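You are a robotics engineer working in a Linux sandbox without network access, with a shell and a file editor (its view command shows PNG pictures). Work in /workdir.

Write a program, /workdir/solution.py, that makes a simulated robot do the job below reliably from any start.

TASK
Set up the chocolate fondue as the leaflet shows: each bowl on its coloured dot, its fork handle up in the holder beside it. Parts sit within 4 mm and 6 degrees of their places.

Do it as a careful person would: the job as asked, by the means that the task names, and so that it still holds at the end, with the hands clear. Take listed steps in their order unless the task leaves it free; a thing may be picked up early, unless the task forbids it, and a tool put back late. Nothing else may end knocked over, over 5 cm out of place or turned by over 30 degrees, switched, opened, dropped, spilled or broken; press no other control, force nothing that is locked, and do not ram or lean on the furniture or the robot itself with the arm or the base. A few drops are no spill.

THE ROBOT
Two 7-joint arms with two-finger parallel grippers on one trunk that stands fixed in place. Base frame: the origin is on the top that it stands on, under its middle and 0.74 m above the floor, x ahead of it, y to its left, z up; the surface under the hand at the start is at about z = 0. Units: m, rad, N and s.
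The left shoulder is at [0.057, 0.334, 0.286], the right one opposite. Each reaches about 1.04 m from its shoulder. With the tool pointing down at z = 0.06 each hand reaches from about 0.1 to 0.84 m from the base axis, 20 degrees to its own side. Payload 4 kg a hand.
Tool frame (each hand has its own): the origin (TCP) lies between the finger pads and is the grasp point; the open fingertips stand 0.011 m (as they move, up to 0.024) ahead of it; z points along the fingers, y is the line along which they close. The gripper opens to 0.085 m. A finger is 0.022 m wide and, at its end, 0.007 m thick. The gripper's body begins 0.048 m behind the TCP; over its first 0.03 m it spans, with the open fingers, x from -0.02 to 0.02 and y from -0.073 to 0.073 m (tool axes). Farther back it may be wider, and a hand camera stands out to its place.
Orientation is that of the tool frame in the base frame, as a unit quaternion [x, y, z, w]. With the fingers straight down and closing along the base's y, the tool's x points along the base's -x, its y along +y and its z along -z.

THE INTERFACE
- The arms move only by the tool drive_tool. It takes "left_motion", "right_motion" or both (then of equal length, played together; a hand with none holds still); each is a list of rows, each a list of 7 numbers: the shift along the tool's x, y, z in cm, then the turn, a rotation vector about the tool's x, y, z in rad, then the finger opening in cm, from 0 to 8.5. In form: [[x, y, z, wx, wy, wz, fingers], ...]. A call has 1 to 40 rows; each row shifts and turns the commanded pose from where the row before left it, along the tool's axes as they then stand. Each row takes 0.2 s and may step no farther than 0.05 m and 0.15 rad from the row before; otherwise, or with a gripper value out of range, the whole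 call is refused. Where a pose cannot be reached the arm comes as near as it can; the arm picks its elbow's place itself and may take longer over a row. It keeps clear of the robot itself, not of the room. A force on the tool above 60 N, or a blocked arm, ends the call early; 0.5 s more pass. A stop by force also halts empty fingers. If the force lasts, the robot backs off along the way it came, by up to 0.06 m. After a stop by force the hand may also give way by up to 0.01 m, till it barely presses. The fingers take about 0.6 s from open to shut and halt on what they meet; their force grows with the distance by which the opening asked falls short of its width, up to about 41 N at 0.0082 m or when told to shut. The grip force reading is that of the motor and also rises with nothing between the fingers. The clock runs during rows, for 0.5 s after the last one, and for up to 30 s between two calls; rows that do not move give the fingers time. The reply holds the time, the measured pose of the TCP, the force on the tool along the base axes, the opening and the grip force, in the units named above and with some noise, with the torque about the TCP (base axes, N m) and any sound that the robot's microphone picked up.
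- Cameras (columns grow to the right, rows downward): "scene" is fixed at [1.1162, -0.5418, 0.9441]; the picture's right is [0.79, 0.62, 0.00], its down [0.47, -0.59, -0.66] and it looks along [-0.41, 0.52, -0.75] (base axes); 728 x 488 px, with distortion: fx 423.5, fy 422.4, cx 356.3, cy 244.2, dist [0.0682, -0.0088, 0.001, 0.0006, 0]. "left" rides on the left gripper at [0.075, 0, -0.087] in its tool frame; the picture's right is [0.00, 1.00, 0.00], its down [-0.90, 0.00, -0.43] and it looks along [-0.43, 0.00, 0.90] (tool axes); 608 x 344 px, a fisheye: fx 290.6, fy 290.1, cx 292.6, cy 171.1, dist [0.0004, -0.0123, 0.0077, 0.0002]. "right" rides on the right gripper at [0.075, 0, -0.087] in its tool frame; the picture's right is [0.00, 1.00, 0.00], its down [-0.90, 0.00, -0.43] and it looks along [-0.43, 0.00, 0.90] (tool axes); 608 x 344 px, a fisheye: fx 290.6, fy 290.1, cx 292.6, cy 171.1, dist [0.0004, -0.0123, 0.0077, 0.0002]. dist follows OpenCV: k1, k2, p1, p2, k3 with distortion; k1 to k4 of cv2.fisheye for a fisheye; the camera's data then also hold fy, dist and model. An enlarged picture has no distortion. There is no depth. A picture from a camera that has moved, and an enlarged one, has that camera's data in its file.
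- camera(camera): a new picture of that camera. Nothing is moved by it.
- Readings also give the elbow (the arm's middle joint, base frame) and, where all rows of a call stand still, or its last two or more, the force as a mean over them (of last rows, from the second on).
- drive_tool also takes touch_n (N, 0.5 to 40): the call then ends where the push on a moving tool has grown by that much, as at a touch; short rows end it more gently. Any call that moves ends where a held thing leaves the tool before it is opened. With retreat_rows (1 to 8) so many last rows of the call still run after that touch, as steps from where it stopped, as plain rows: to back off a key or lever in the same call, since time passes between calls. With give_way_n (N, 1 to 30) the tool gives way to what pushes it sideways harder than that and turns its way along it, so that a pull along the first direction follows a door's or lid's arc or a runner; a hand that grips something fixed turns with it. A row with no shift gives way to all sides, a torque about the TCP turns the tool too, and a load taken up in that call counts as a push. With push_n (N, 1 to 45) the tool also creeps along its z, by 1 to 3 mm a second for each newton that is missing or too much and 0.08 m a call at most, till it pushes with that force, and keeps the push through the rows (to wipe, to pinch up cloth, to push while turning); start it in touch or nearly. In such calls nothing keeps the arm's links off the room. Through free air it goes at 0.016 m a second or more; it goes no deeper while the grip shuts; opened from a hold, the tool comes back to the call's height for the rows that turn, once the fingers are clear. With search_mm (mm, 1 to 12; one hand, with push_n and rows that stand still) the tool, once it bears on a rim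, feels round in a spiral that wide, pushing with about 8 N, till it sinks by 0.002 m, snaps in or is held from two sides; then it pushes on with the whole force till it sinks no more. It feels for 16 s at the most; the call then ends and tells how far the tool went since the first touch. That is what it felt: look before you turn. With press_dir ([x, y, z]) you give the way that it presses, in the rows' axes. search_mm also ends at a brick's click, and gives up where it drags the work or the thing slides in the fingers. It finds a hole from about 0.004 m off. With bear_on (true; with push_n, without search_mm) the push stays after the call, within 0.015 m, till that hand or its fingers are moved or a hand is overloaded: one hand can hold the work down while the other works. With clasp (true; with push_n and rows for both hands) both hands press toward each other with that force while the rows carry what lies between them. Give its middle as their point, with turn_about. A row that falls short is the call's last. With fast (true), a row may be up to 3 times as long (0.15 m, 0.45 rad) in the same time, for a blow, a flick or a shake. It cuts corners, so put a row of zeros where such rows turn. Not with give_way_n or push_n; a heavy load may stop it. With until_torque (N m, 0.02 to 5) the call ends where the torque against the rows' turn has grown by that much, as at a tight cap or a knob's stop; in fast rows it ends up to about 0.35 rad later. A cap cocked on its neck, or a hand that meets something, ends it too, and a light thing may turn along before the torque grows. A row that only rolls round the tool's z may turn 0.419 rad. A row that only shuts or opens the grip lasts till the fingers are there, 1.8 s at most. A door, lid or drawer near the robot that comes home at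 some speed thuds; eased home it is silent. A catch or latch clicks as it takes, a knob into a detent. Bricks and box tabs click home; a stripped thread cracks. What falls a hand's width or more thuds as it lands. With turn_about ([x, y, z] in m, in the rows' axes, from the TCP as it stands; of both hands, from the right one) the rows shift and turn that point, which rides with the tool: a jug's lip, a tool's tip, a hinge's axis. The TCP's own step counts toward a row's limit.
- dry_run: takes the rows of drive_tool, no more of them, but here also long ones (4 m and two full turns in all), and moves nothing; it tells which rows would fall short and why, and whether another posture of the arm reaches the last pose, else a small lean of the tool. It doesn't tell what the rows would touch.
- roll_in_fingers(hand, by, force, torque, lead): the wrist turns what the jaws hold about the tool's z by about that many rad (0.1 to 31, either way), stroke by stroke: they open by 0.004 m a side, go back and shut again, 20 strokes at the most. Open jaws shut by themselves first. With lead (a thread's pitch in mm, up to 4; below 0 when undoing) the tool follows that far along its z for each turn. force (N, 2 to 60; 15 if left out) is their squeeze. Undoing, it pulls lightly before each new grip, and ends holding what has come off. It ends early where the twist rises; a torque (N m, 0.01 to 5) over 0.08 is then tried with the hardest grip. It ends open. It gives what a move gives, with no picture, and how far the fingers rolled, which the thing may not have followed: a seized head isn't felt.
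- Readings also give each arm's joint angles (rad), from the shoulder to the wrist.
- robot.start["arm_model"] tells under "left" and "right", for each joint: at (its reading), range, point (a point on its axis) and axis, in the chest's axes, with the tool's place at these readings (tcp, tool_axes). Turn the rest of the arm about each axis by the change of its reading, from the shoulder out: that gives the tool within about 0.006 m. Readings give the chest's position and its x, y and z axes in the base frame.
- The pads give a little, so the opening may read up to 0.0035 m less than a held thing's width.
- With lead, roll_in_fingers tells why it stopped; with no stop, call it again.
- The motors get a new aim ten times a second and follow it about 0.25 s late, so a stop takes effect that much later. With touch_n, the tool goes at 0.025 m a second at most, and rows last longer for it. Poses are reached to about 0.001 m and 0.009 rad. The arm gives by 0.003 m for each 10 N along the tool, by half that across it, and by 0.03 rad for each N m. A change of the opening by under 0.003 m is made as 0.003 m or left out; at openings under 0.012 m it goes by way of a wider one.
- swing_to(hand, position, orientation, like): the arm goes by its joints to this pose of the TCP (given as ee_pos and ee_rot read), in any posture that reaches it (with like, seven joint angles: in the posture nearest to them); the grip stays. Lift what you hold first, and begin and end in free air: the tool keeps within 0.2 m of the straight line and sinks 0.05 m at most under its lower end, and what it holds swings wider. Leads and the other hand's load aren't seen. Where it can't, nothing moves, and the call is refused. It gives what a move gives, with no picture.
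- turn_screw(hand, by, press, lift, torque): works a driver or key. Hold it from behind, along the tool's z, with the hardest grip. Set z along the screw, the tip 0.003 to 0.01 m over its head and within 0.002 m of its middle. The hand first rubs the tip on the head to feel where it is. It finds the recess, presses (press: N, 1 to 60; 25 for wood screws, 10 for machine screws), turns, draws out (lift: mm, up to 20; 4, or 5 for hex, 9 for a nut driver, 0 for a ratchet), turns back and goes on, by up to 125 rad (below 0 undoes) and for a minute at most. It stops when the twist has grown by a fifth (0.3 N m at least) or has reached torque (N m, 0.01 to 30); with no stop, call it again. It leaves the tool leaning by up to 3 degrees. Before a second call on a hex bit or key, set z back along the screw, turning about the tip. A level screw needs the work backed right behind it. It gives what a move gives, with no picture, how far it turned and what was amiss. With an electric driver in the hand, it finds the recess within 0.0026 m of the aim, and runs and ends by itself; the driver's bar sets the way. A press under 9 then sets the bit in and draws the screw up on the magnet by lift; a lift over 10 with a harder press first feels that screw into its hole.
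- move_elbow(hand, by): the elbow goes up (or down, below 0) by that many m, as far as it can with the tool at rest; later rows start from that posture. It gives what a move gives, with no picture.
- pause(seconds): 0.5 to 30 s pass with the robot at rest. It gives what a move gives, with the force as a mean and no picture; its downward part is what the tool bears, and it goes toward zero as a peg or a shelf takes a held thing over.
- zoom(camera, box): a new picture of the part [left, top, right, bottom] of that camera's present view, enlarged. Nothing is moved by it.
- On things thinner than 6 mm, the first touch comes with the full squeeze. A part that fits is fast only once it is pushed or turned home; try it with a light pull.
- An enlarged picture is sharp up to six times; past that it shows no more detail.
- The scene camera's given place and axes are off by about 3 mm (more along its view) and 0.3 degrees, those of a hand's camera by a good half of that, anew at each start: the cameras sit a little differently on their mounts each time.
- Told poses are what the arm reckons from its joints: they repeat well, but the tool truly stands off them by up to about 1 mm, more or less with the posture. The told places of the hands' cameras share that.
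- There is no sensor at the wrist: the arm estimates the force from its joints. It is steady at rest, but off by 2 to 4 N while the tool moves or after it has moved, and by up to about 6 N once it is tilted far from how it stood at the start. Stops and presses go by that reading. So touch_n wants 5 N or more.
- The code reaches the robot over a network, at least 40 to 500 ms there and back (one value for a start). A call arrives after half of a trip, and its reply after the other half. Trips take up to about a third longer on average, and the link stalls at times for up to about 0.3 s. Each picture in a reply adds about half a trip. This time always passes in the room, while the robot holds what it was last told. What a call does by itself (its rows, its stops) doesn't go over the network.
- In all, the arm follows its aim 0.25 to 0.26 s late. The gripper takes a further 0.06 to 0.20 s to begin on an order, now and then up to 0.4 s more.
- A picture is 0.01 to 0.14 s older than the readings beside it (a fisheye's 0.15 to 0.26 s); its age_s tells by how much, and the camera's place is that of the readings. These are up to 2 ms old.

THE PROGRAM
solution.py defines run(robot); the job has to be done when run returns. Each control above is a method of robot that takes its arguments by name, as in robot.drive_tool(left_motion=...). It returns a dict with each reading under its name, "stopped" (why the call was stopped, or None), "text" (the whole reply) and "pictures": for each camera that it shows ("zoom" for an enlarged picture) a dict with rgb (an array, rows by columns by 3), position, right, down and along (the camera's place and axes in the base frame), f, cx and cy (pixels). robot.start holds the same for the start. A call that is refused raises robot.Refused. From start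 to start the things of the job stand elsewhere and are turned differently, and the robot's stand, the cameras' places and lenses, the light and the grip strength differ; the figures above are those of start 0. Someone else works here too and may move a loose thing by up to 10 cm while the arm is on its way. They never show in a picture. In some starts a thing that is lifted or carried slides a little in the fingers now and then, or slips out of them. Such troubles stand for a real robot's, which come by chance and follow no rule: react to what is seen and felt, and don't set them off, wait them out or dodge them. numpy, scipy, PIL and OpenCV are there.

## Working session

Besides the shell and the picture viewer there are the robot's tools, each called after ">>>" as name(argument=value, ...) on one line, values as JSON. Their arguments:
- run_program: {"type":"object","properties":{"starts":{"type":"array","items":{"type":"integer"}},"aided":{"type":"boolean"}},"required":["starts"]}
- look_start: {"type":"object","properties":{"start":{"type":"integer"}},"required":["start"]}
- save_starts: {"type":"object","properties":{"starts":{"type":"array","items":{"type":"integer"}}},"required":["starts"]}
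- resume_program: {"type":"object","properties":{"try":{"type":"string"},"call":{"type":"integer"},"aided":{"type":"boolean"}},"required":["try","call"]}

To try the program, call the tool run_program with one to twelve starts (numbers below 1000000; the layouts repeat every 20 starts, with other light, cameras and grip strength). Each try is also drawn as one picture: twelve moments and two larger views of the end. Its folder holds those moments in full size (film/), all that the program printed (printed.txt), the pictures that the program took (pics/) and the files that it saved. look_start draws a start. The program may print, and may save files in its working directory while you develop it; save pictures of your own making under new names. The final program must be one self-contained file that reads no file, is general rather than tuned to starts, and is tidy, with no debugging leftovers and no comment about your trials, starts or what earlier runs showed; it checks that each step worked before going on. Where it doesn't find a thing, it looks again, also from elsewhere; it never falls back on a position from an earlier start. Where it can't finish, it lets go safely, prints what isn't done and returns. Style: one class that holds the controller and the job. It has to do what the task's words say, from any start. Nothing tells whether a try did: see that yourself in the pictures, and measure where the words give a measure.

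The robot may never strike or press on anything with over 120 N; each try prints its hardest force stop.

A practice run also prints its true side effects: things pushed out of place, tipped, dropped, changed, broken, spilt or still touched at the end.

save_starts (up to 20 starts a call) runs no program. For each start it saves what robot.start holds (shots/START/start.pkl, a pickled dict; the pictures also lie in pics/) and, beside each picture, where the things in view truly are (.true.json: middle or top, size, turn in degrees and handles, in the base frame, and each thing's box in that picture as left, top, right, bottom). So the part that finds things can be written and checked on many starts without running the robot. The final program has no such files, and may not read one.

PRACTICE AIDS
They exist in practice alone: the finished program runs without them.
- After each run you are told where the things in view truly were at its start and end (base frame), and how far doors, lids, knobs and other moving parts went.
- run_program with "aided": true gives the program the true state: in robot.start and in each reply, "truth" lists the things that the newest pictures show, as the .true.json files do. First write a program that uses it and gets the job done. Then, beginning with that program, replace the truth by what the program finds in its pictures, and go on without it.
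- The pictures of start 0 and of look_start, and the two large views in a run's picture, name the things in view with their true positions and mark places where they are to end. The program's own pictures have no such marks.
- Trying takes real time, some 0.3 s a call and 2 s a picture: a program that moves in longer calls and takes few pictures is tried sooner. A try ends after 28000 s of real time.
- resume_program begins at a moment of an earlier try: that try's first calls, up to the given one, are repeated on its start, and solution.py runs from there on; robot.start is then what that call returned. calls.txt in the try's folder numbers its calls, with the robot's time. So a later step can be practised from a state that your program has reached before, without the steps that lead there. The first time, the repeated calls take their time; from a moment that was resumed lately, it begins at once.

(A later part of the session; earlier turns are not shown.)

```bash
cd /workdir && cp solution.py scratch/solution_042_dev.py && cp scratch/solution_037.py solution.py && cp -r src scratch/src_042 ; ls scratch | head -80; grep -hE "SERIES|FIRST|TROUBLE" runs/042_start*/log.txt | cut -c1-220; echo; cat scratch/k1.txt | tail -30; cat scratch/k4.txt | tail -30
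```

```text
P.pkl
a.png
b.png
ba.py
base.py
c.png
camfix_r0.npy
cases.pkl
cases.py
cov.pkl
cov.py
cov2.py
cs.py
dev.py
ed.py
exp.py
exp2.py
fk.py
fl.py
fm.py
forkexp.py
forkstat.py
fuzz.py
fx.sh
held.py
hf.pkl
hf.py
hg.pkl
hg.py
hg2.py
hg3.py
hi.pkl
hi.py
hj.py
k1.txt
k3.txt
k4.txt
kin.py
kin2.out
kin2.py
kin3.py
kin4.py
lg.sh
lv.sh
m2.py
m515.json
meas.py
mk.py
nr.pkl
nr.py
reg.py
rep.py
res.py
rp.py
scenes0.png
scenes1.png
scenes2.png
score.py
sd.py
solution_035.py
solution_037.py
solution_040_dev.py
solution_042_dev.py
src_008
src_011
src_042
sub.py
t.py
t1.py
t2.py
t2b.py
t3.py
t4.py
t5.py
t6.py
t7.py
t8.py
t9.py
th.pkl
tl.pkl
 178.0 #78 FIRST foot 1.0@-93 lean 1.3@-73 off 2.9 yaw 17 tilt 1 board [550.0, -7.0]
 295.4 #127 SERIES r 5.3@113 8.0@-85 7.8@-86 0.8@97 off 2.9 true 2.8 tilt 1
 400.0 #176 SERIES r 6.9@-102 1.3@72 7.0@-101 0.9@78 off 2.8 true 1.8 tilt 1
 531.9 #237 SERIES r 7.9@-130 1.3@53 7.8@-131 7.9@-130 0.6@64 off 2.9 true 2.4 tilt 1
 650.9 #295 FIRST foot 1.4@-25 lean 3.9@173 off 4.5 yaw -11 tilt 4 board [550.0, -7.0]
 825.9 #379 SERIES g 3.9@173 4.2@166 7.4@85 2.6@-99 6.9@81 6.8@79 7.0@78 1.1@-115 off 2.7 true 2.3 tilt 1
 879.0 #404 SERIES g 4.6@-40 0.5@-22 off 1.2 true 0.9 tilt 1
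 929.4 #429 SERIES g 6.9@-98 0.6@76 off 2.6 true 2.0 tilt 1
1022.8 #468 FIRST foot 0.9@-83 lean 1.3@-118 off 2.8 yaw -17 tilt 1 board [550.0, -7.0]
1083.8 #493 SERIES b 7.3@76 1.1@-109 off 2.9 true 2.9 tilt 1
1143.6 #518 SERIES b 5.6@-97 0.9@75 off 2.1 true 2.5 tilt 1
1198.8 #543 SERIES b 2.7@-165 0.8@-160 off 0.9 true 0.7 tilt 1
1310.6 #594 FIRST foot 1.0@11 lean 4.0@-177 off 4.8 yaw -4 tilt 4 board [550.0, -7.0]
1405.5 #642 SERIES y 4.0@-177 2.7@175 3.9@173 3.8@-6 0.4@19 off 0.3 true 0.1 tilt 0
1517.0 #691 SERIES y 5.3@-155 3.6@81 6.9@-107 0.9@85 off 2.5 true 2.2 tilt 1
1627.9 #740 SERIES y 2.4@76 3.8@-25 7.9@93 0.7@-102 off 2.7 true 3.2 tilt 1
 192.5 #91 FIRST foot 2.7@132 lean 7.5@-48 off 8.7 yaw 34 tilt 8 board [566.0, -6.0]
 219.2 #103 SERIES r 7.5@-48 0.1@153 off 1.6 true 1.5 tilt 0
 272.4 #128 SERIES r 4.2@46 0.7@-102 off 1.7 true 1.6 tilt 1
 481.4 #218 SERIES r 3.0@-153 7.3@120 7.3@120 2.0@-45 7.3@118 7.4@130 1.4@-25 off 2.1 true 2.2 tilt 1
 577.5 #266 FIRST foot 1.8@-89 lean 0.6@-113 off 2.9 yaw -6 tilt 0 board [566.0, -6.0]
 702.0 #327 SERIES g 2.9@-9 8.0@-92 7.8@-92 8.1@-92 1.5@103 off 3.1 true 3.6 tilt 1
 785.7 #364 SERIES g 5.6@-84 8.0@90 1.0@-113 off 2.8 true 3.4 tilt 1
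 839.5 #389 SERIES g 8.3@91 0.8@-116 off 2.5 true 2.4 tilt 1
 965.5 #452 FIRST foot 1.4@-60 lean 1.0@-46 off 2.9 yaw 39 tilt 1 board [566.0, -6.0]
1119.3 #531 SERIES b 2.9@13 2.9@41 7.7@-48 1.5@131 7.9@-46 0.8@133 off 2.5 true 3.1 tilt 1
1235.3 #581 SERIES b 5.7@114 2.4@-61 7.0@114 1.0@-60 off 2.9 true 2.7 tilt 1
1312.9 #621 SERIES b 2.9@-155 7.5@98 0.7@-88 off 2.9 true 2.7 tilt 1
1418.5 #672 FIRST foot 3.2@88 lean 8.0@-92 off 9.1 yaw -8 tilt 8 board [566.0, -6.0]
1469.0 #696 SERIES y 8.0@-92 7.9@-93 1.4@82 off 2.6 true 3.5 tilt 1
1524.4 #721 SERIES y 7.0@-72 0.8@105 off 2.0 true 2.8 tilt 1
1571.6 #746 SERIES y 6.7@-64 0.3@68 off 1.4 true 1.5 tilt 0
 188.8 #83 FIRST foot 0.7@-82 lean 2.3@-50 off 4.1 yaw 31 tilt 2 board [579.0, -9.0]
 241.2 #107 SERIES y 2.3@-50 8.1@124 1.0@-44 off 2.7 true 2.6 tilt 1
 352.8 #160 SERIES y 4.3@75 6.7@-34 2.6@39 0.7@55 off 0.9 true 1.4 tilt 0
 405.2 #185 SERIES y 7.2@146 1.2@-18 off 2.5 true 2.1 tilt 1
 508.6 #230 FIRST foot 0.9@-75 lean 1.8@-100 off 3.6 yaw -10 tilt 2 board [579.0, -9.0]
 579.5 #267 SERIES b 3.8@-26 7.3@75 0.9@-113 off 3.1 true 2.3 tilt 1
 653.6 #304 SERIES b 2.5@-129 7.0@63 0.9@-120 off 2.6 true 2.3 tilt 1
 757.5 #353 SERIES b 3.2@143 7.7@-144 8.1@-142 1.1@41 off 3.1 true 3.2 tilt 1
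 847.0 #394 FIRST foot 1.5@-102 lean 1.1@-94 off 3.3 yaw -3 tilt 1 board [579.0, -9.0]
 927.0 #431 SERIES g 5.6@68 6.9@-66 0.2@66 off 1.5 true 2.0 tilt 0
1035.1 #481 SERIES g 7.3@118 1.8@-68 7.1@111 0.6@-66 off 2.4 true 2.4 tilt 1
1089.1 #506 SERIES g 7.4@122 0.9@-58 off 2.8 true 2.4 tilt 1
1188.6 #551 FIRST foot 0.9@-103 lean 1.1@-132 off 2.6 yaw -34 tilt 1 board [579.0, -9.0]
1243.2 #576 SERIES r 3.9@142 0.5@-65 off 1.3 true 0.9 tilt 1
1390.4 #649 SERIES r 2.6@126 6.9@9 6.9@8 2.1@-175 6.9@6 0.9@-169 off 2.0 true 2.2 tilt 1
1563.9 #734 SERIES r 4.2@-89 2.5@70 6.1@-23 7.1@-173 3.9@-166 7.1@11 0.2@128 off 1.7 true 1.3 tilt 0
 199.9 #76 FIRST foot 1.3@-161 lean 1.9@-78 off 3.2 yaw -33 tilt 2 board [403.0, 78.0]
 259.3 #101 SERIES r 3.0@137 1.5@-65 off 2.3 true 2.9 tilt 1
 370.8 #150 SERIES r 7.0@37 1.6@-156 7.0@33 1.1@-160 off 2.5 true 2.5 tilt 1
 425.4 #175 SERIES r 6.1@38 1.1@-154 off 2.4 true 2.5 tilt 1
 527.6 #213 FIRST foot 1.8@-131 lean 0.5@-142 off 2.2 yaw -45 tilt 0 board [403.0, 78.0]
 584.2 #238 SERIES g 6.3@-110 0.8@78 off 2.5 true 2.0 tilt 1
 693.9 #287 SERIES g 6.5@38 2.7@-132 7.8@47 1.1@-134 off 2.9 true 3.0 tilt 1
 907.0 #384 SERIES g 4.5@-2 1.9@158 4.6@-24 7.5@72 2.1@-114 6.8@65 6.8@70 0.0@68 off 1.6 true 1.6 tilt 0
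1018.6 #431 FIRST foot 1.3@-92 lean 0.8@-98 off 2.5 yaw -4 tilt 1 board [403.0, 78.0]
1081.2 #456 SERIES b 7.2@78 1.1@-89 off 2.4 true 2.7 tilt 1
1171.8 #493 SERIES b 4.4@-28 7.0@-121 0.9@67 off 2.9 true 2.7 tilt 1
1290.5 #542 SERIES b 4.3@-21 7.3@-125 7.0@-119 1.3@62 off 2.9 true 3.0 tilt 1
1390.1 #578 FIRST foot 1.5@-113 lean 1.1@-169 off 2.8 yaw -40 tilt 1 board [403.0, 78.0]
1444.7 #603 SERIES y 7.4@-128 0.9@60 off 2.8 true 2.9 tilt 1
1579.4 #664 SERIES y 6.5@-127 7.7@47 1.5@-136 7.6@50 0.2@148 off 2.1 true 2.9 tilt 0
1688.7 #713 SERIES y 2.9@-63 7.5@-144 7.2@-147 0.9@41 off 2.5 true 2.4 tilt 1
 193.9 #80 FIRST foot 0.8@-97 lean 1.5@-57 off 2.9 yaw 21 tilt 1 board [500.0, 45.0]
 277.8 #117 SERIES r 4.9@165 7.2@-72 0.8@103 off 2.8 true 1.8 tilt 1
 332.8 #142 SERIES r 4.2@-160 0.4@14 off 1.5 true 1.8 tilt 0
 416.6 #179 SERIES r 4.1@-154 6.8@112 1.0@-60 off 2.5 true 3.6 tilt 1
 518.2 #227 FIRST foot 1.1@-123 lean 1.3@-110 off 2.9 yaw -24 tilt 1 board [500.0, 45.0]
 576.3 #252 SERIES g 7.9@86 1.3@-92 off 3.2 true 3.2 tilt 1
 659.7 #289 SERIES g 7.8@85 7.9@85 1.2@-91 off 2.9 true 3.2 tilt 1
 797.3 #350 SERIES g 3.3@9 7.3@-90 1.9@102 7.2@-83 1.3@98 off 2.9 true 2.8 tilt 1
 915.8 #403 FIRST foot 1.3@-115 lean 2.0@-84 off 4.1 yaw 1 tilt 2 board [500.0, 45.0]
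1005.3 #443 SERIES b 7.1@-101 0.5@59 off 2.0 true 1.5 tilt 0
1128.0 #496 SERIES b 3.8@96 7.9@-139 8.0@-138 0.9@38 off 2.7 true 3.0 tilt 1
1197.1 #523 SERIES b 6.1@-134 0.7@35 off 2.3 true 2.1 tilt 1
1316.2 #575 FIRST foot 0.9@-113 lean 1.9@-101 off 3.8 yaw -15 tilt 2 board [500.0, 45.0]
1368.2 #600 SERIES y 4.7@-75 0.8@86 off 1.6 true 1.4 tilt 1
1451.3 #637 SERIES y 2.4@-111 7.1@72 0.7@-105 off 2.6 true 2.8 tilt 1
1503.3 #662 SERIES y 3.9@-30 0.8@-26 off 0.8 true 0.8 tilt 1
 178.9 #83 FIRST foot 1.7@-92 lean 0.7@-104 off 2.8 yaw -4 tilt 1 board [456.0, -3.0]
 303.4 #146 SERIES r 3.7@-158 7.6@94 1.3@-88 off 3.0 true 2.6 tilt 1
 360.2 #171 SERIES r 6.9@73 1.0@-110 off 2.8 true 2.6 tilt 1
 436.3 #208 SERIES r 7.2@72 7.2@70 1.0@-119 off 2.7 true 2.9 tilt 1
 524.3 #248 FIRST foot 1.4@-141 lean 0.5@-119 off 2.1 yaw -39 tilt 0 board [456.0, -3.0]
 616.8 #297 SERIES g 5.9@-149 7.7@40 8.0@40 0.8@-158 off 2.5 true 2.1 tilt 1
 710.4 #346 SERIES g 2.7@140 7.3@51 7.2@51 1.0@-125 off 3.0 true 2.7 tilt 1
 803.9 #395 SERIES g 3.6@158 2.7@168 8.2@-94 0.7@81 off 2.8 true 3.1 tilt 1
 934.3 #463 FIRST foot 1.4@-115 lean 0.9@-97 off 2.9 yaw -17 tilt 1 board [456.0, -3.0]
1053.8 #517 SERIES b 4.7@-83 4.6@92 8.2@-95 0.2@80 off 1.7 true 2.0 tilt 0
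1111.7 #542 SERIES b 7.3@133 1.4@-78 off 3.1 true 1.9 tilt 1
1169.4 #567 SERIES b 7.3@103 1.3@-87 off 3.0 true 1.8 tilt 1
1292.9 #625 FIRST foot 1.2@-153 lean 1.2@-132 off 3.0 yaw -44 tilt 1 board [456.0, -3.0]
1363.1 #662 SERIES y 3.8@-77 8.1@-139 0.6@26 off 2.7 true 2.2 tilt 1
1417.8 #687 SERIES y 7.0@58 0.2@-8 off 1.0 true 0.6 tilt 0
1524.2 #736 SERIES y 8.1@-96 3.0@80 8.1@-93 0.3@90 off 2.4 true 2.6 tilt 0

23 board [0.4  0.08] llrrrllllll-128Rl-128Ll-105Ll-120L sw 6 sim 870s cpu 182s top [60, 92, 121, 91, 133, 130, 160, 159, 90, 60, 334, 233, 193, 90] ['The fondue is set up.'] []
28 board [0.4  0.09] llrrrllllll-127Rl-127Ll-112Ll-119L sw 4 sim 843s cpu 167s top [60, 62, 61, 92, 133, 130, 160, 159, 90, 60, 234, 264, 293, 90] ['The fondue is set up.'] []
0 board [ 0.55 -0.01] rrrrrrlllll-94Rl-79Rl-94Ll-108L sw 2 sim 817s cpu 133s top [60, 61, 61, 91, 133, 130, 160, 159, 90, 60, 293, 333, 293, 102] ['The fondue is set up.'] []
1 board [ 0.48 -0.01] rrrrrrlllll-98Rl-90Rl-105Ll-120L sw 5 sim 832s cpu 147s top [60, 62, 62, 92, 133, 130, 160, 160, 90, 60, 294, 334, 194, 103] ['The fondue is set up.'] []
2 board [0.5  0.04] rrrrrrlllll-100Rl-92Rl-100Ll-122L sw 6 sim 837s cpu 155s top [60, 62, 92, 92, 133, 130, 160, 160, 90, 60, 335, 334, 224, 107] ['The fondue is set up.'] []
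4 board [0.5  0.04] rrrrrrlllll-103Rl-88Rl-95Ll-118L sw 6 sim 840s cpu 159s top [60, 62, 92, 62, 133, 130, 160, 160, 90, 60, 336, 333, 293, 110] ['The fondue is set up.'] []
5 board [ 0.47 -0.  ] rrrrrrlllll-102Rl-94Rl-102Ll-124L sw 4 sim 818s cpu 134s top [60, 62, 62, 92, 133, 130, 160, 160, 90, 60, 334, 334, 223, 105] ['The fondue is set up.'] []
6 board [ 0.46 -0.  ] rrrrrrlllll-102Rl-102Rl-109Ll-124L sw 5 sim 837s cpu 121s top [60, 122, 122, 92, 133, 130, 160, 160, 90, 60, 336, 334, 196, 115] ['The fondue is set up.'] []
7 board [0.53 0.04] rrrrrrlllll-96Rl-88Rl-96Ll-118L sw 5 sim 858s cpu 124s top [60, 122, 122, 122, 133, 130, 160, 160, 90, 60, 334, 334, 253, 98] ['The fondue is set up.'] []
9 board [ 0.58 -0.  ] rrrrrrlllll-88Rl-81Rl-51Ll-88L sw 11 sim 859s cpu 106s top [60, 91, 122, 91, 133, 130, 160, 159, 90, 60, 334, 98, 193, 193] ['The fondue is set up.'] []
10 board [ 0.47 -0.01] rrrrrrlllll-99Rl-91Rl-106Ll-121L sw 4 sim 834s cpu 147s top [60, 122, 122, 92, 133, 130, 160, 160, 90, 60, 338, 334, 198, 115] ['The fondue is set up.'] []
11 board [ 0.57 -0.01] rrrrrrlllll-91Rl-84Rl-91Ll-84L sw 9 sim 874s cpu 120s top [60, 62, 62, 91, 133, 130, 160, 160, 90, 60, 333, 333, 92, 193] ['The fondue is set up.'] []
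12 board [ 0.48 -0.01] rrrrrrlllll-98Rl-90Rl-105Ll-120L sw 6 sim 848s cpu 141s top [60, 62, 62, 92, 133, 130, 160, 160, 90, 60, 334, 334, 194, 104] ['The fondue is set up.'] []
13 board [ 0.58 -0.01] rrrrrrlllll-90Rl-90Rl-83Ll-105L sw 1 sim 805s cpu 119s top [60, 62, 92, 92, 133, 130, 160, 159, 90, 60, 334, 90, 293, 91] ['The fondue is set up.'] []
23 l(0.5)-128r-173l(0.3)-128r-15l(0.5)-105l-105l(0.3)-120r22 ['The fondue is set up.'] ['tight left None yellow fork']
28 l(0.6)-127r144l(0.5)-134l-119l(0.2)-104l-89l(0.6)-119l-119 ['The fondue is set up.'] []
0 l(0.5)-94r102l(0.2)-79r-26l(0.5)-94l-86l(0.5)-108l-108 ['The fondue is set up.'] ['tight left None red fork']
1 l(0.4)-98r-53l(0.3)-90r-30l(0.3)-98l105l(0.5)-120l98 ['The fondue is set up.'] ['noway right None 6', 'tight right None green fork']
2 l(0.3)-100r103l(0.5)-92r-17l(0.5)-92l-100l(0.3)-114r13 ['The fondue is set up.'] []
4 l(0.6)-103r145l(0.6)-88l-95l(0.5)-73l107l(0.5)-125r17 ['The fondue is set up.'] ['noway left None 6', 'noway left None 6']
5 l(0.5)-102r94l(0.4)-94r124l(0.2)-102l108l(0.4)-124r3 ['The fondue is set up.'] []
6 l(0.4)-102r101l(0.4)-94r131l(0.6)-109l-102l(0.5)-116r138 ['The fondue is set up.'] []
7 l(0.5)-96r84l(0.5)-88l84l(0.3)-96l-81l(0.2)-110l-88 ['The fondue is set up.'] []
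9 l(0.6)-88r100l(0.5)-81r107l(0.5)-51l-58l(0.6)-88l-88 ['The fondue is set up.'] []
10 l(0.6)-99r119l(0.5)-91r126l(0.4)-91r-24l(0.5)-129l-121 ['The fondue is set up.'] ['noway right None 6']
11 l(0.3)-91r104l(0.5)-84r-24l(0.3)-84l-23l(0.2)-106l-114 ['The fondue is set up.'] []
12 l(0.3)37r-53l(0.3)-98r120l(0.3)-90r68l(0.5)-105r0 ['The fondue is set up.'] ['noway right None 6', 'tight right None green fork', 'noway left None 6', 'noway left None 6']
13 l(0.6)-90r75l(0.5)-83r105l(0.2)-83l-15l(0.5)-105l-83 ['The fondue is set up.'] []
14 l(0.5)-98l98l(0.5)-98r135l(0.5)-90l-165l(0.5)-120l-128 ['The fondue is set up.'] []
15 l(0.5)-90r75l(0.3)-90r-22l(0.4)-83l-60l(0.5)-112l67 ['The fondue is set up.'] []
16 l(0.4)-97r158l(0.2)-89r128l(0.5)-89l23l(0.6)-104l-104 ['The fondue is set up.'] []
17 l(0.6)-99l-99l(0.4)-99l134l(0.3)-91l104l(0.4)-113l-121 ['The fondue is set up.'] []
18 l(0.4)-83r97l(0.3)-83r-22l(0.6)-83l37l(0.5)-105l-105 ['The fondue is set up.'] []
19 l(0.4)-90r104l(0.3)-83r180l(0.3)-38l44l(0.5)-83l-83 ['The fondue is set up.'] []
```

```bash
cd /workdir && wc -l src/* && cat build.py && cat src/e_job.py | sed -n 1,420p
```

```text
  262 src/a_shapes.py
  287 src/b_vision.py
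  221 src/c_body.py
   99 src/d_parts.py
  915 src/e_job.py
 1784 total
import sys
src=''.join(open(f'/workdir/src/{n}.py').read() for n in ['a_shapes','b_vision','c_body','d_parts','e_job'])
if len(sys.argv)>1: src+='\n\n'+open('/workdir/scratch/dev.py').read()+'\n'+'\n'.join(sys.argv[2:])+'\n'
open('/workdir/solution.py','w').write(src)


# ---------------------------------------------------------------- the controller and the job

HOVER = 0.07        # the hand looks at a part from so far before it grips
LIFT = 0.055        # and lifts it straight up by so much
ROOM = 0.015        # kept around the hand and its load on the way
SAG = 0.02          # kept under the load besides, since it may slide in the fingers
FULL_OPENING = 0.085
LONGEST_REACH = 0.724
PARKING = np.array([0.42, 0.42, 0.32])


class Fondue:
    """Keeps a model of what stands on the table, plans the arms' ways through it, and does the job."""

    def __init__(self, robot):
        start = robot.start
        chest = axes_pose(start["chest position"], start["chest axes"])
        self.robot = robot
        self.tool, self.angles, self.width, self.force = {}, {}, {}, {}
        self.note(start)
        self.arm = {hand: make_arm(start["arm_model"][hand], chest) for hand in HANDS}
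        self.told_mount = {hand: invert(self.tool[hand]) @ told_pose(start["pictures"][hand]) for hand in HANDS}
        self.mount = dict(self.told_mount)
        self.cast = {hand: colour_cast(start["pictures"][hand]["rgb"]) for hand in HANDS}
        self.opening = {hand: FULL_OPENING for hand in HANDS}
        self.held = {hand: None for hand in HANDS}
        self.grasp = {}         # the held part's pose in the tool's axes
        self.pose = {}          # where each thing that isn't held was last seen
        self.row = along(0, 0.5)
        self.keep_out = [(TABLE, along(2, TALLEST * MM))]
        self.done = set()
        self.missed = set()     # not seen again where it was
        self.grips_tried = {}   # how often each hand has used each grip on a part
        self.easings = {name: [] for name in FORKS}     # the ways in which each fork has been eased so far
        self.random = np.random.default_rng(0)

    # ------------------------------------------------------------ moving

    def note(self, reply):
        for hand in HANDS:
            turn = Rotation.from_quat(reply[hand + "_ee_rot"]).as_rotvec()
            self.tool[hand] = rigid(reply[hand + "_ee_pos"], turn)
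            self.angles[hand] = np.array(reply[hand + "_joint angles"])
            self.width[hand] = reply[hand + "_grip_width"]
            self.force[hand] = reply[hand + "_contact_force"]
        return reply["stopped"]

    def act(self, hand, control, /, **arguments):
        """Move a hand by one of the robot's controls. Tells why it stopped early, or None."""
        stopped, name = self.note(control(**arguments)), self.held[hand]
        if name and (self.width[hand] < PARTS[name]["width"] - 0.0045 or "left the tool" in (stopped or "")):
            self.pose[name], self.held[hand] = self.held_pose(hand), None
            self.missed.add(name)
            raise RuntimeError(f"the {name} slipped out")
        return stopped

    def drive(self, hand, path, **options):
        """Send the tool along poses, one a row."""
        steps = invert(np.concatenate([self.tool[hand][None], path[:-1]])) @ path
        rows = np.c_[100 * steps[:, :3, 3], turn_of(steps), np.full(len(path), 100 * self.opening[hand])].tolist()
        for first in range(0, len(rows), 40):
            stopped = self.act(hand, self.robot.drive_tool, **{hand + "_motion": rows[first:first + 40]}, **options)
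            if stopped:
                return stopped
        return None

    def swing_through(self, hand, steps):
        """Send the arm through rows of joint angles."""
        for angles, pose in zip(steps, forward(self.arm[hand], steps)[0]):
            stopped = self.act(hand, self.robot.swing_to, hand=hand, position=pose[:3, 3].tolist(),
                               orientation=Rotation.from_rotvec(turn_of(pose)).as_quat().tolist(), like=angles.tolist())
            if stopped:
                return stopped
        return None

    def straight(self, hand, goal, pace=0.02, **options):
        return self.drive(hand, stretch(self.tool[hand], goal, pace), **options)

    def set_fingers(self, hand, opening):
        if opening != self.opening[hand]:
            self.opening[hand] = opening
            self.drive(hand, self.tool[hand][None])

    def held_pose(self, hand):
        return self.tool[hand] @ self.grasp[self.held[hand]]

    def solids(self, hand, without=None):
        """All known things that a hand may run into, or that may hide something from it."""
        other = OTHER[hand]
        found = [(POLE, np.eye(4)), (make_solid(boxes=hand_boxes(self.width[other])), self.tool[other])]
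        own, corners = (links(self.arm[each], self.angles[each][None])[0][0] for each in (hand, other))
        for a, b in [own[:2], *zip(corners, corners[1:])]:
            found.append((make_solid([(0, 0, 0, 48, -20, length(b - a) / MM + 20)]), pointing(a, b - a)))
        found += [(SHAPES[name], pose) for name, pose in self.pose.items() if name != without]
        if self.held[other] not in (None, without):
            found.append((SHAPES[self.held[other]], self.held_pose(other)))
        return found

    def clearance(self, hand, poses, width=None, without=None):
        """The least gap between the gripper and anything else, for each tool pose."""
        balls = hand_balls(self.width[hand] if width is None else width)
        return (gaps(self.keep_out + self.solids(hand, without), apply(poses, balls[:, :3])) - balls[:, 3]).min(-1)

    def way_gaps(self, hand, poses):
        """The same for the gripper together with its load, also if that should sag."""
        least, name = self.clearance(hand, poses), self.held[hand]
        for sag in (0, SAG) if name else ():
            balls = PARTS[name]["balls"]
            centres = apply(along(2, -sag) @ poses @ self.grasp[name], balls[:, :3])
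            gap = gaps(self.keep_out + self.solids(hand), centres) - balls[:, 3]
            least = np.minimum(least, gap.min(-1) + sag / 2)
        return least

    def link_gaps(self, hand, angles):
        """The same for the arm's links, for rows of joint angles."""
        return gaps(self.keep_out + self.solids(hand), links(self.arm[hand], angles)[1]).min(1) - 0.042

    def wrist_reach(self, hand, poses):
        return poses[..., :3, 3] - 0.31 * poses[..., :3, 2] - self.arm[hand]["points"][1]

    def awkwardness(self, hand, poses):
        """A cost for tool poses that stretch or fold the arm or twist the wrist; endless out of reach."""
        wrist = self.wrist_reach(hand, poses)
        reach = length(wrist)
        outward = (poses[..., :2, 0] * wrist[..., :2]).sum(-1) / length(wrist[..., :2])
        cost = np.interp(reach, [0.25, 0.33, 0.4, 0.69, 0.73], [6, 0.7, 0, 0, 2.4]) + 2 * np.maximum(-0.4 - outward, 0)
        return np.where(reach < LONGEST_REACH, cost, np.inf)

    def nearer_hand(self, point):
        """The hand whose shoulder is nearer to a point, unless it is too near."""
        reach = {hand: length((point - self.arm[hand]["points"][1])[:2]) for hand in HANDS}
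        return min(HANDS, key=lambda hand: reach[hand] + (reach[hand] < 0.27))

    def effort(self, hand, poses):
        """A cost for the way to tool poses, higher where the direct way would strain the arm."""
        flat = poses.reshape(-1, 4, 4)
        angles = np.tile(self.angles[hand], (len(flat), 1))
        for _ in range(12):
            angles = approach(self.arm[hand], angles, flat)[0]
        distance, angle = apart(self.tool[hand], poses)
        return 2 * distance + 0.25 * angle + np.clip(8 * (strain(angles) - 0.9), 0, 1.2).reshape(distance.shape)

    def raised(self, hand, pose, height):
        """A tool pose lifted to a height, and moved toward or from the shoulder as far as the arm needs."""
        pose = along(2, max(height - pose[2, 3], 0)) @ pose
        wrist = self.wrist_reach(hand, pose)
        least, most = np.sqrt(np.maximum(np.array([0.3, 0.705]) ** 2 - wrist[2] ** 2, 0.01)) / length(wrist[:2])
        return rigid([*wrist[:2] * (np.clip(1, least, most) - 1), 0]) @ pose

    def ways(self, hand, goal):
        """Ways to a tool pose, the plainest first: straight, by ever greater heights, then with a change of posture."""
        start, arm = self.tool[hand], self.arm[hand]
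        pace = 0.03 if self.held[hand] else 0.045
        heights = max(start[2, 3], goal[2, 3]) + np.array([0, 0.03, 0.06, 0.1, 0.15, 0.21, 0.28])
        corners = [(start, goal)] + [(self.raised(hand, start, z), self.raised(hand, goal, z)) for z in heights[heights < 0.5]]
        ramps = [(stretch(start, first, pace), stretch(last, goal, pace)) for first, last in corners]
        for (first, last), (up, down) in zip(corners, ramps):
            for long_way in (False, True):
                yield [np.concatenate([up, stretch(first, last, pace, long_way), down])]
        ends = postures(arm, goal)
        for (up, down), end in itertools.product(ramps, ends):
            before, after = follow(arm, self.angles[hand], up), follow(arm, end, down[::-1])
            if before is not None and after is not None:
                yield [up, swing(arm, before[-1], after[-1]), down]

    def route(self, hand, goal, room=ROOM, most_strain=1.0):
        """A free way to a tool pose that the arm can follow, or None.

        Further poses may come with the goal, which the arm must be able to go on to from there.
        Near its ends, a way needs no more room than there is at those ends.
        """
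        arm, sequel = self.arm[hand], goal.reshape(-1, 4, 4)
        for way in self.ways(hand, sequel[0]):
            trail = trace(arm, self.angles[hand], way)
            if trail is None or strain(trail[-1]) > most_strain:
                continue
            gap = self.link_gaps(hand, trail)
            if gap.min() < min(room, gap[0] - 0.002) or not self.can_go_on(hand, trail[-1], sequel, room):
                continue
            path = refined(forward(arm, trail)[0])
            gap = self.way_gaps(hand, path)
            gone = np.r_[0, np.cumsum(np.dot([1, 0.1], apart(path[:-1], path[1:])))]
            ends = np.minimum(gap[0] + 6 * room * gone, gap[-1] + 6 * room * (gone[-1] - gone))
            if (gap > np.minimum(room, ends) - 0.002).all():
                return way
        return None

    def can_go_on(self, hand, angles, poses, room):
        """Whether an arm can go on from a posture through some tool poses, with room around its links."""
        trail = follow(self.arm[hand], angles, refined(poses))
        return trail is not None and self.link_gaps(hand, trail).min() > room

    def take_way(self, hand, goals):
        """Go to the first of some tool poses to which there is a way. Tells which one it was, or None."""
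        for room, most_strain in ((ROOM, 1.0), (ROOM, np.inf), (ROOM / 3, np.inf)):
            for index, goal in enumerate(goals):
                way = self.route(hand, goal, room, most_strain)
                if way:
                    self.go(hand, way)
                    return index
            self.raise_elbow(hand)
        return None

    def seek_way(self, hand, goals):
        """The same, if need be after the other hand has made room, after a step aside, or by way of the parking place."""
        index, other = self.take_way(hand, goals), OTHER[hand]
        remedies = [lambda: self.withdraw(other), lambda: self.step_aside(hand, goals), lambda: self.withdraw(hand)]
        for remedy in remedies[1:] if self.held[other] else remedies:
            if index is None and len(goals):
                remedy()
                index = self.take_way(hand, goals)
        return index

    def travel(self, hand, goals):
        index = self.seek_way(hand, goals)
        if index is None:
            raise RuntimeError(f"the {hand} arm finds no free way")
        return index

    def withdraw(self, hand):
        """Take a hand to its parking place, if there is a way."""
        if not self.is_parked(hand) and self.take_way(hand, self.parking(hand)) is None:
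            self.step_aside(hand, self.parking(hand))
            self.take_way(hand, self.parking(hand))

    def step_aside(self, hand, goals):
        """Make a short move to where an arm has more room; if possible, one after which there is a way to a goal."""
        start, steps = self.tool[hand], []
        for shift in self.random.normal(size=(90, 3)) * self.random.uniform(0.03, 0.1, (90, 1)):
            path = stretch(start, rigid(shift) @ start, 0.012)
            trail = follow(self.arm[hand], self.angles[hand], path)
            if trail is not None:
                gap = np.minimum(self.way_gaps(hand, path), self.link_gaps(hand, trail))
                if gap.min() > min(gap[0], ROOM) - 0.002:
                    steps.append((self.awkwardness(hand, path[-1]) - 30 * gap[-1], path, trail[-1]))
        steps = sorted(steps, key=lambda step: step[0])[:12]
        helpful = (path for _, path, angles in steps if self.has_way_from(hand, path[-1], angles, goals[:3]))
        if steps:
            self.drive(hand, next(helpful, steps[0][1]), touch_n=12)

    def has_way_from(self, hand, pose, angles, goals):
        """Whether an arm would find a way to one of some goals if it stood otherwise."""
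        now = self.tool[hand], self.angles[hand]
        self.tool[hand], self.angles[hand] = pose, angles
        found = any(self.route(hand, goal, ROOM, np.inf) for goal in goals)
        self.tool[hand], self.angles[hand] = now
        return found

    def go(self, hand, way):
        for stage in way:
            stopped = self.swing_through(hand, stage) if is_swing(stage) else self.drive(hand, stage)
            if stopped or not is_swing(stage) and apart(self.tool[hand], stage[-1])[0] > 0.01:
                raise RuntimeError(f"the {hand} arm was held up on its way ({stopped})")

    def raise_elbow(self, hand):
        """Bring an elbow that has drifted outward back up."""
        if abs(self.angles[hand][2]) > 0.5:
            try:
                self.note(self.robot.move_elbow(hand=hand, by=0.3))
            except self.robot.Refused:
                pass

    def parking(self, hand):
        """Tool poses out of the way, the nearest first."""
        spots = rigid(PARKING * [1, SIDE[hand], 1]) @ about(2, full_turn(12)) @ DOWN
        return spots[np.argsort(self.awkwardness(hand, spots) + self.effort(hand, spots))[:6]]

    def is_parked(self, hand):
        return length(self.tool[hand][:3, 3] - PARKING * [1, SIDE[hand], 1]) < 0.03

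    def park(self, hand):
        if not self.is_parked(hand):
            self.travel(hand, self.parking(hand))
            self.raise_elbow(hand)

    # ------------------------------------------------------------ looking

    def picture(self, hand, point=None, radius=None):
        """A hand camera's picture: all of it, or enlarged to so many metres around a point."""
        lens = self.robot.start["pictures"][hand]
        if radius is None:
            picture = self.robot.camera(camera=hand)["pictures"][hand]
        else:
            ahead = apply(invert(self.tool[hand] @ self.mount[hand]), point[None])[0]
            size = np.array(lens["rgb"].shape[1::-1])
            half = np.clip(lens["f"] * np.arctan2(radius, length(ahead)), 52, size[1] / 2)
            centre = np.clip(pixels(lens, ahead), half, size - half)
            box = np.r_[centre - half, centre + half].astype(int).tolist()
            picture = self.robot.zoom(camera=hand, box=box)["pictures"]["zoom"]
        self.tool[hand] = told_pose(picture) @ invert(self.told_mount[hand])
        view = dict(picture, hand=hand, pose=self.tool[hand] @ self.mount[hand], cast=self.cast[hand], maps={},
                    blur=0.7 if radius is None else 1.0)
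        view["free"] = hand_mask(view, self.width[hand], self.mount[hand])
        return view

    def sight_lines(self, hand, eyes, points, name, screens=()):
        """Which of the points of a thing can be seen from each eye, with all else in the way."""
        solids = [*screens, *self.solids(hand, name)]
        if self.held[hand] not in (None, name):
            solids.append((SHAPES[self.held[hand]], self.held_pose(hand)))
        rays = eyes[..., None, :] - points
        reach = length(rays)[..., None]
        steps = np.minimum(np.r_[2:30:2.5, 30:260:7] * MM, 0.9 * reach) / reach
        return gaps(solids, points[:, None] + steps[..., None] * rays[..., None, :], 0.002).min(-1) > 0

    def measure(self, name, views, guess, spread, pivot=None, piece=None):
        """Fit a thing, or a piece of it, near a guess, leaving out what other things hide of it."""
        shape, trimmed = piece or SHAPES[name], []
        for view in views:
            points = apply(guess, outline(shape, view, (invert(view["pose"]) @ guess)[None])[0][0])
            trimmed.append(dict(view, in_sight=self.sight_lines(view["hand"], view["pose"][:3, 3], points, name)))
        return fit(shape, trimmed, guess, spread, pivot)

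    def go_and_look(self, hand, points, distance, unlike=(), name=None, sideways=False):
        """Bring a camera to where it sees the points, from another side than in the earlier views."""
        point = points.mean(0)
        leans = (-0.6, -0.3, 1.0, 1.25) if sideways else (-0.3, 0, 0.2, 0.45)
        tools = (about(2, full_turn(18))[:, None] @ DOWN @ about(1, np.array(leans))).reshape(-1, 4, 4)
        sights = (tools @ self.mount[hand] @ about(0, 0.17))[:, :3, 2]
        eyes = point - distance * sights
        tools[:, :3, 3] = eyes - apply(tools, self.mount[hand][None, :3, 3])[:, 0]
        cost = self.awkwardness(hand, tools) + self.effort(hand, tools)
        cost[np.minimum(self.clearance(hand, tools), self.clearance(hand, tools, FULL_OPENING)) < ROOM] = np.inf
        cost += 8 * (1 - self.sight_lines(hand, eyes, points, name, self.keep_out[1:]).mean(-1))
        for view in unlike:
            earlier = point - view["pose"][:3, 3]
            if sideways:
                cost += 8 * np.maximum(abs(np.cos(np.arctan2(*sights.T[:2]) - np.arctan2(*earlier[:2]))) - 0.5, 0)
            else:
                cost += 12 * np.maximum(0.5 - length(sights - earlier / length(earlier)), 0)
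        self.travel(hand, tools[cheapest(cost, 10)])
        self.set_fingers(hand, FULL_OPENING)

    def move_board(self, pose):
        """Note where the board is; the parts on it go along."""
        back = invert(self.pose.get("board", pose))
        self.pose["board"] = pose
        for name in PARTS.keys() & self.pose.keys():
            if (abs((back @ self.pose[name])[:2, 3]) < BOARD["high"][:2]).all():
                self.pose[name] = pose @ back @ self.pose[name]

    def refit_fallen(self, name, views, pose):
        """Further fits of a part that may be propped up on something; a leg may also lie the other way round."""
        shape, finds = SHAPES[name], []
        tilt = 0.15 if shape["high"][2] > 0.08 else 0.3
        for guess in (pose, pose @ LEG_REVERSED) if shape is LEG and pose[2, 2] < 0.8 else (pose,):
            for size in (1, 0.5):
                finds.append(self.measure(name, views, guess, size * leeway(shape, guess, 0.007, 0.007, tilt, tilt)))
                guess = finds[-1]["pose"]
        return [dict(find, score=find["score"] - 0.03) for find in finds]

    def merit(self, name, views, find, astray):
        """How far a find is to be trusted: not at all for a like part seen again, or a fallen one seen from one side."""
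        shape, pose = SHAPES[name], find["pose"]
        middle, upward = middle_of(shape, pose), pose[2, 2]
        alike = [(shape, self.pose[other]) for other in self.pose.keys() - self.missed - {name} if SHAPES[other] is shape]
        if not is_seen(find) or gaps(alike, middle) < (0.025 if upward > 0.7 else 0.003):
            return 0
        if not astray:
            return find["score"]
        sunk = gaps([(TABLE, np.eye(4)), (BOARD, self.pose["board"])], middle) < 0.0015
        if sunk or find["sides"] < 2 and upward < 0.995:
            return 0
        pin = np.mean([paint_score(LEG_PIN, view, pose[None]) for view in views]) if shape is LEG else 0
        return find["score"] + 0.15 * find["shown"] + pin

    def spot(self, name, views, point, astray=True):
        """Search the pictures for a thing around a point, and note its pose. Tells how well it fits; 0 if it isn't there.

        A part that is astray may be on the table, a tray or the board, or in its place.
        """
        shape, finds, astray = SHAPES[name], [], astray and name in PARTS
        heights = (0.003, 0.018) if astray else (0.017,) if name in FORKS else (0.005,) if name in PARTS else (0.0,)
        rests = [] if name in FORKS else [(np.eye(4), 1 if shape["round"] else 72)]
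        if not rests or astray and name not in ("ring", "pot"):
            rests.append((along(2, shape["high"][0]) @ about(1, np.pi / 2), 36))
        if astray and shape is LEG:
            rests.append((LEG_PROPPED, 36))
        if astray and self.done.issuperset(PARTS[name]["needs"]):
            finds.append(self.locate_standing(name, views, self.place_of(name)[0]))
        for view in views:
            for (rest, turns), height in itertools.product(rests, heights):
                for pose in scan(shape, view, along(2, height) @ rest, full_turn(turns), point):
                    finds.append(self.measure(name, views, pose, leeway(shape, pose, 0.004, 0.005, 0.03, 0.04)))
                    if astray and finds[-1]["paint"] > 0.35 and finds[-1]["sides"] > 1:
                        finds += self.refit_fallen(name, views, finds[-1]["pose"])
            merits = [self.merit(name, views, find, astray) for find in finds]
            best = finds[np.argmax(merits)] if any(merits) else None
            if best and (best["score"] > 1 or not astray or view is views[-1]):
                if name == "board":
                    self.move_board(best["pose"])
                self.pose[name] = best["pose"]
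                self.missed.discard(name)
                return best["score"]
        return 0

    def survey(self, hand, point, distance=0.3):
        """Two pictures of the table around a point, from different sides."""
        views = []
        for _ in range(2):
            self.go_and_look(hand, np.array([point]), distance, views)
            views.append(self.picture(hand))
        return views

    def find(self, name):
        """Look for a thing where it was last, and then over all of the table until it shows clearly."""
        last, doubtful = middle_of(SHAPES[name], self.pose.get(name, self.row)), {}
        spots = apply(self.row, np.array([[x, y, 0] for x in (-0.03, 0.12) for y in (-0.42, -0.21, 0, 0.21, 0.42)]))
        for x, y, _ in [last, *spots[np.argsort(length(spots - last))]]:
            point = np.array([x, y, 0.02])
            hand = self.nearer_hand(point)
            hand = OTHER[hand] if self.held[hand] else hand
            if not self.held[OTHER[hand]]:
                self.park(OTHER[hand])
            score = self.spot(name, self.survey(hand, point, 0.41 if name == "board" else 0.3), point)
            if score > 0.83:
                return
            if score:
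```

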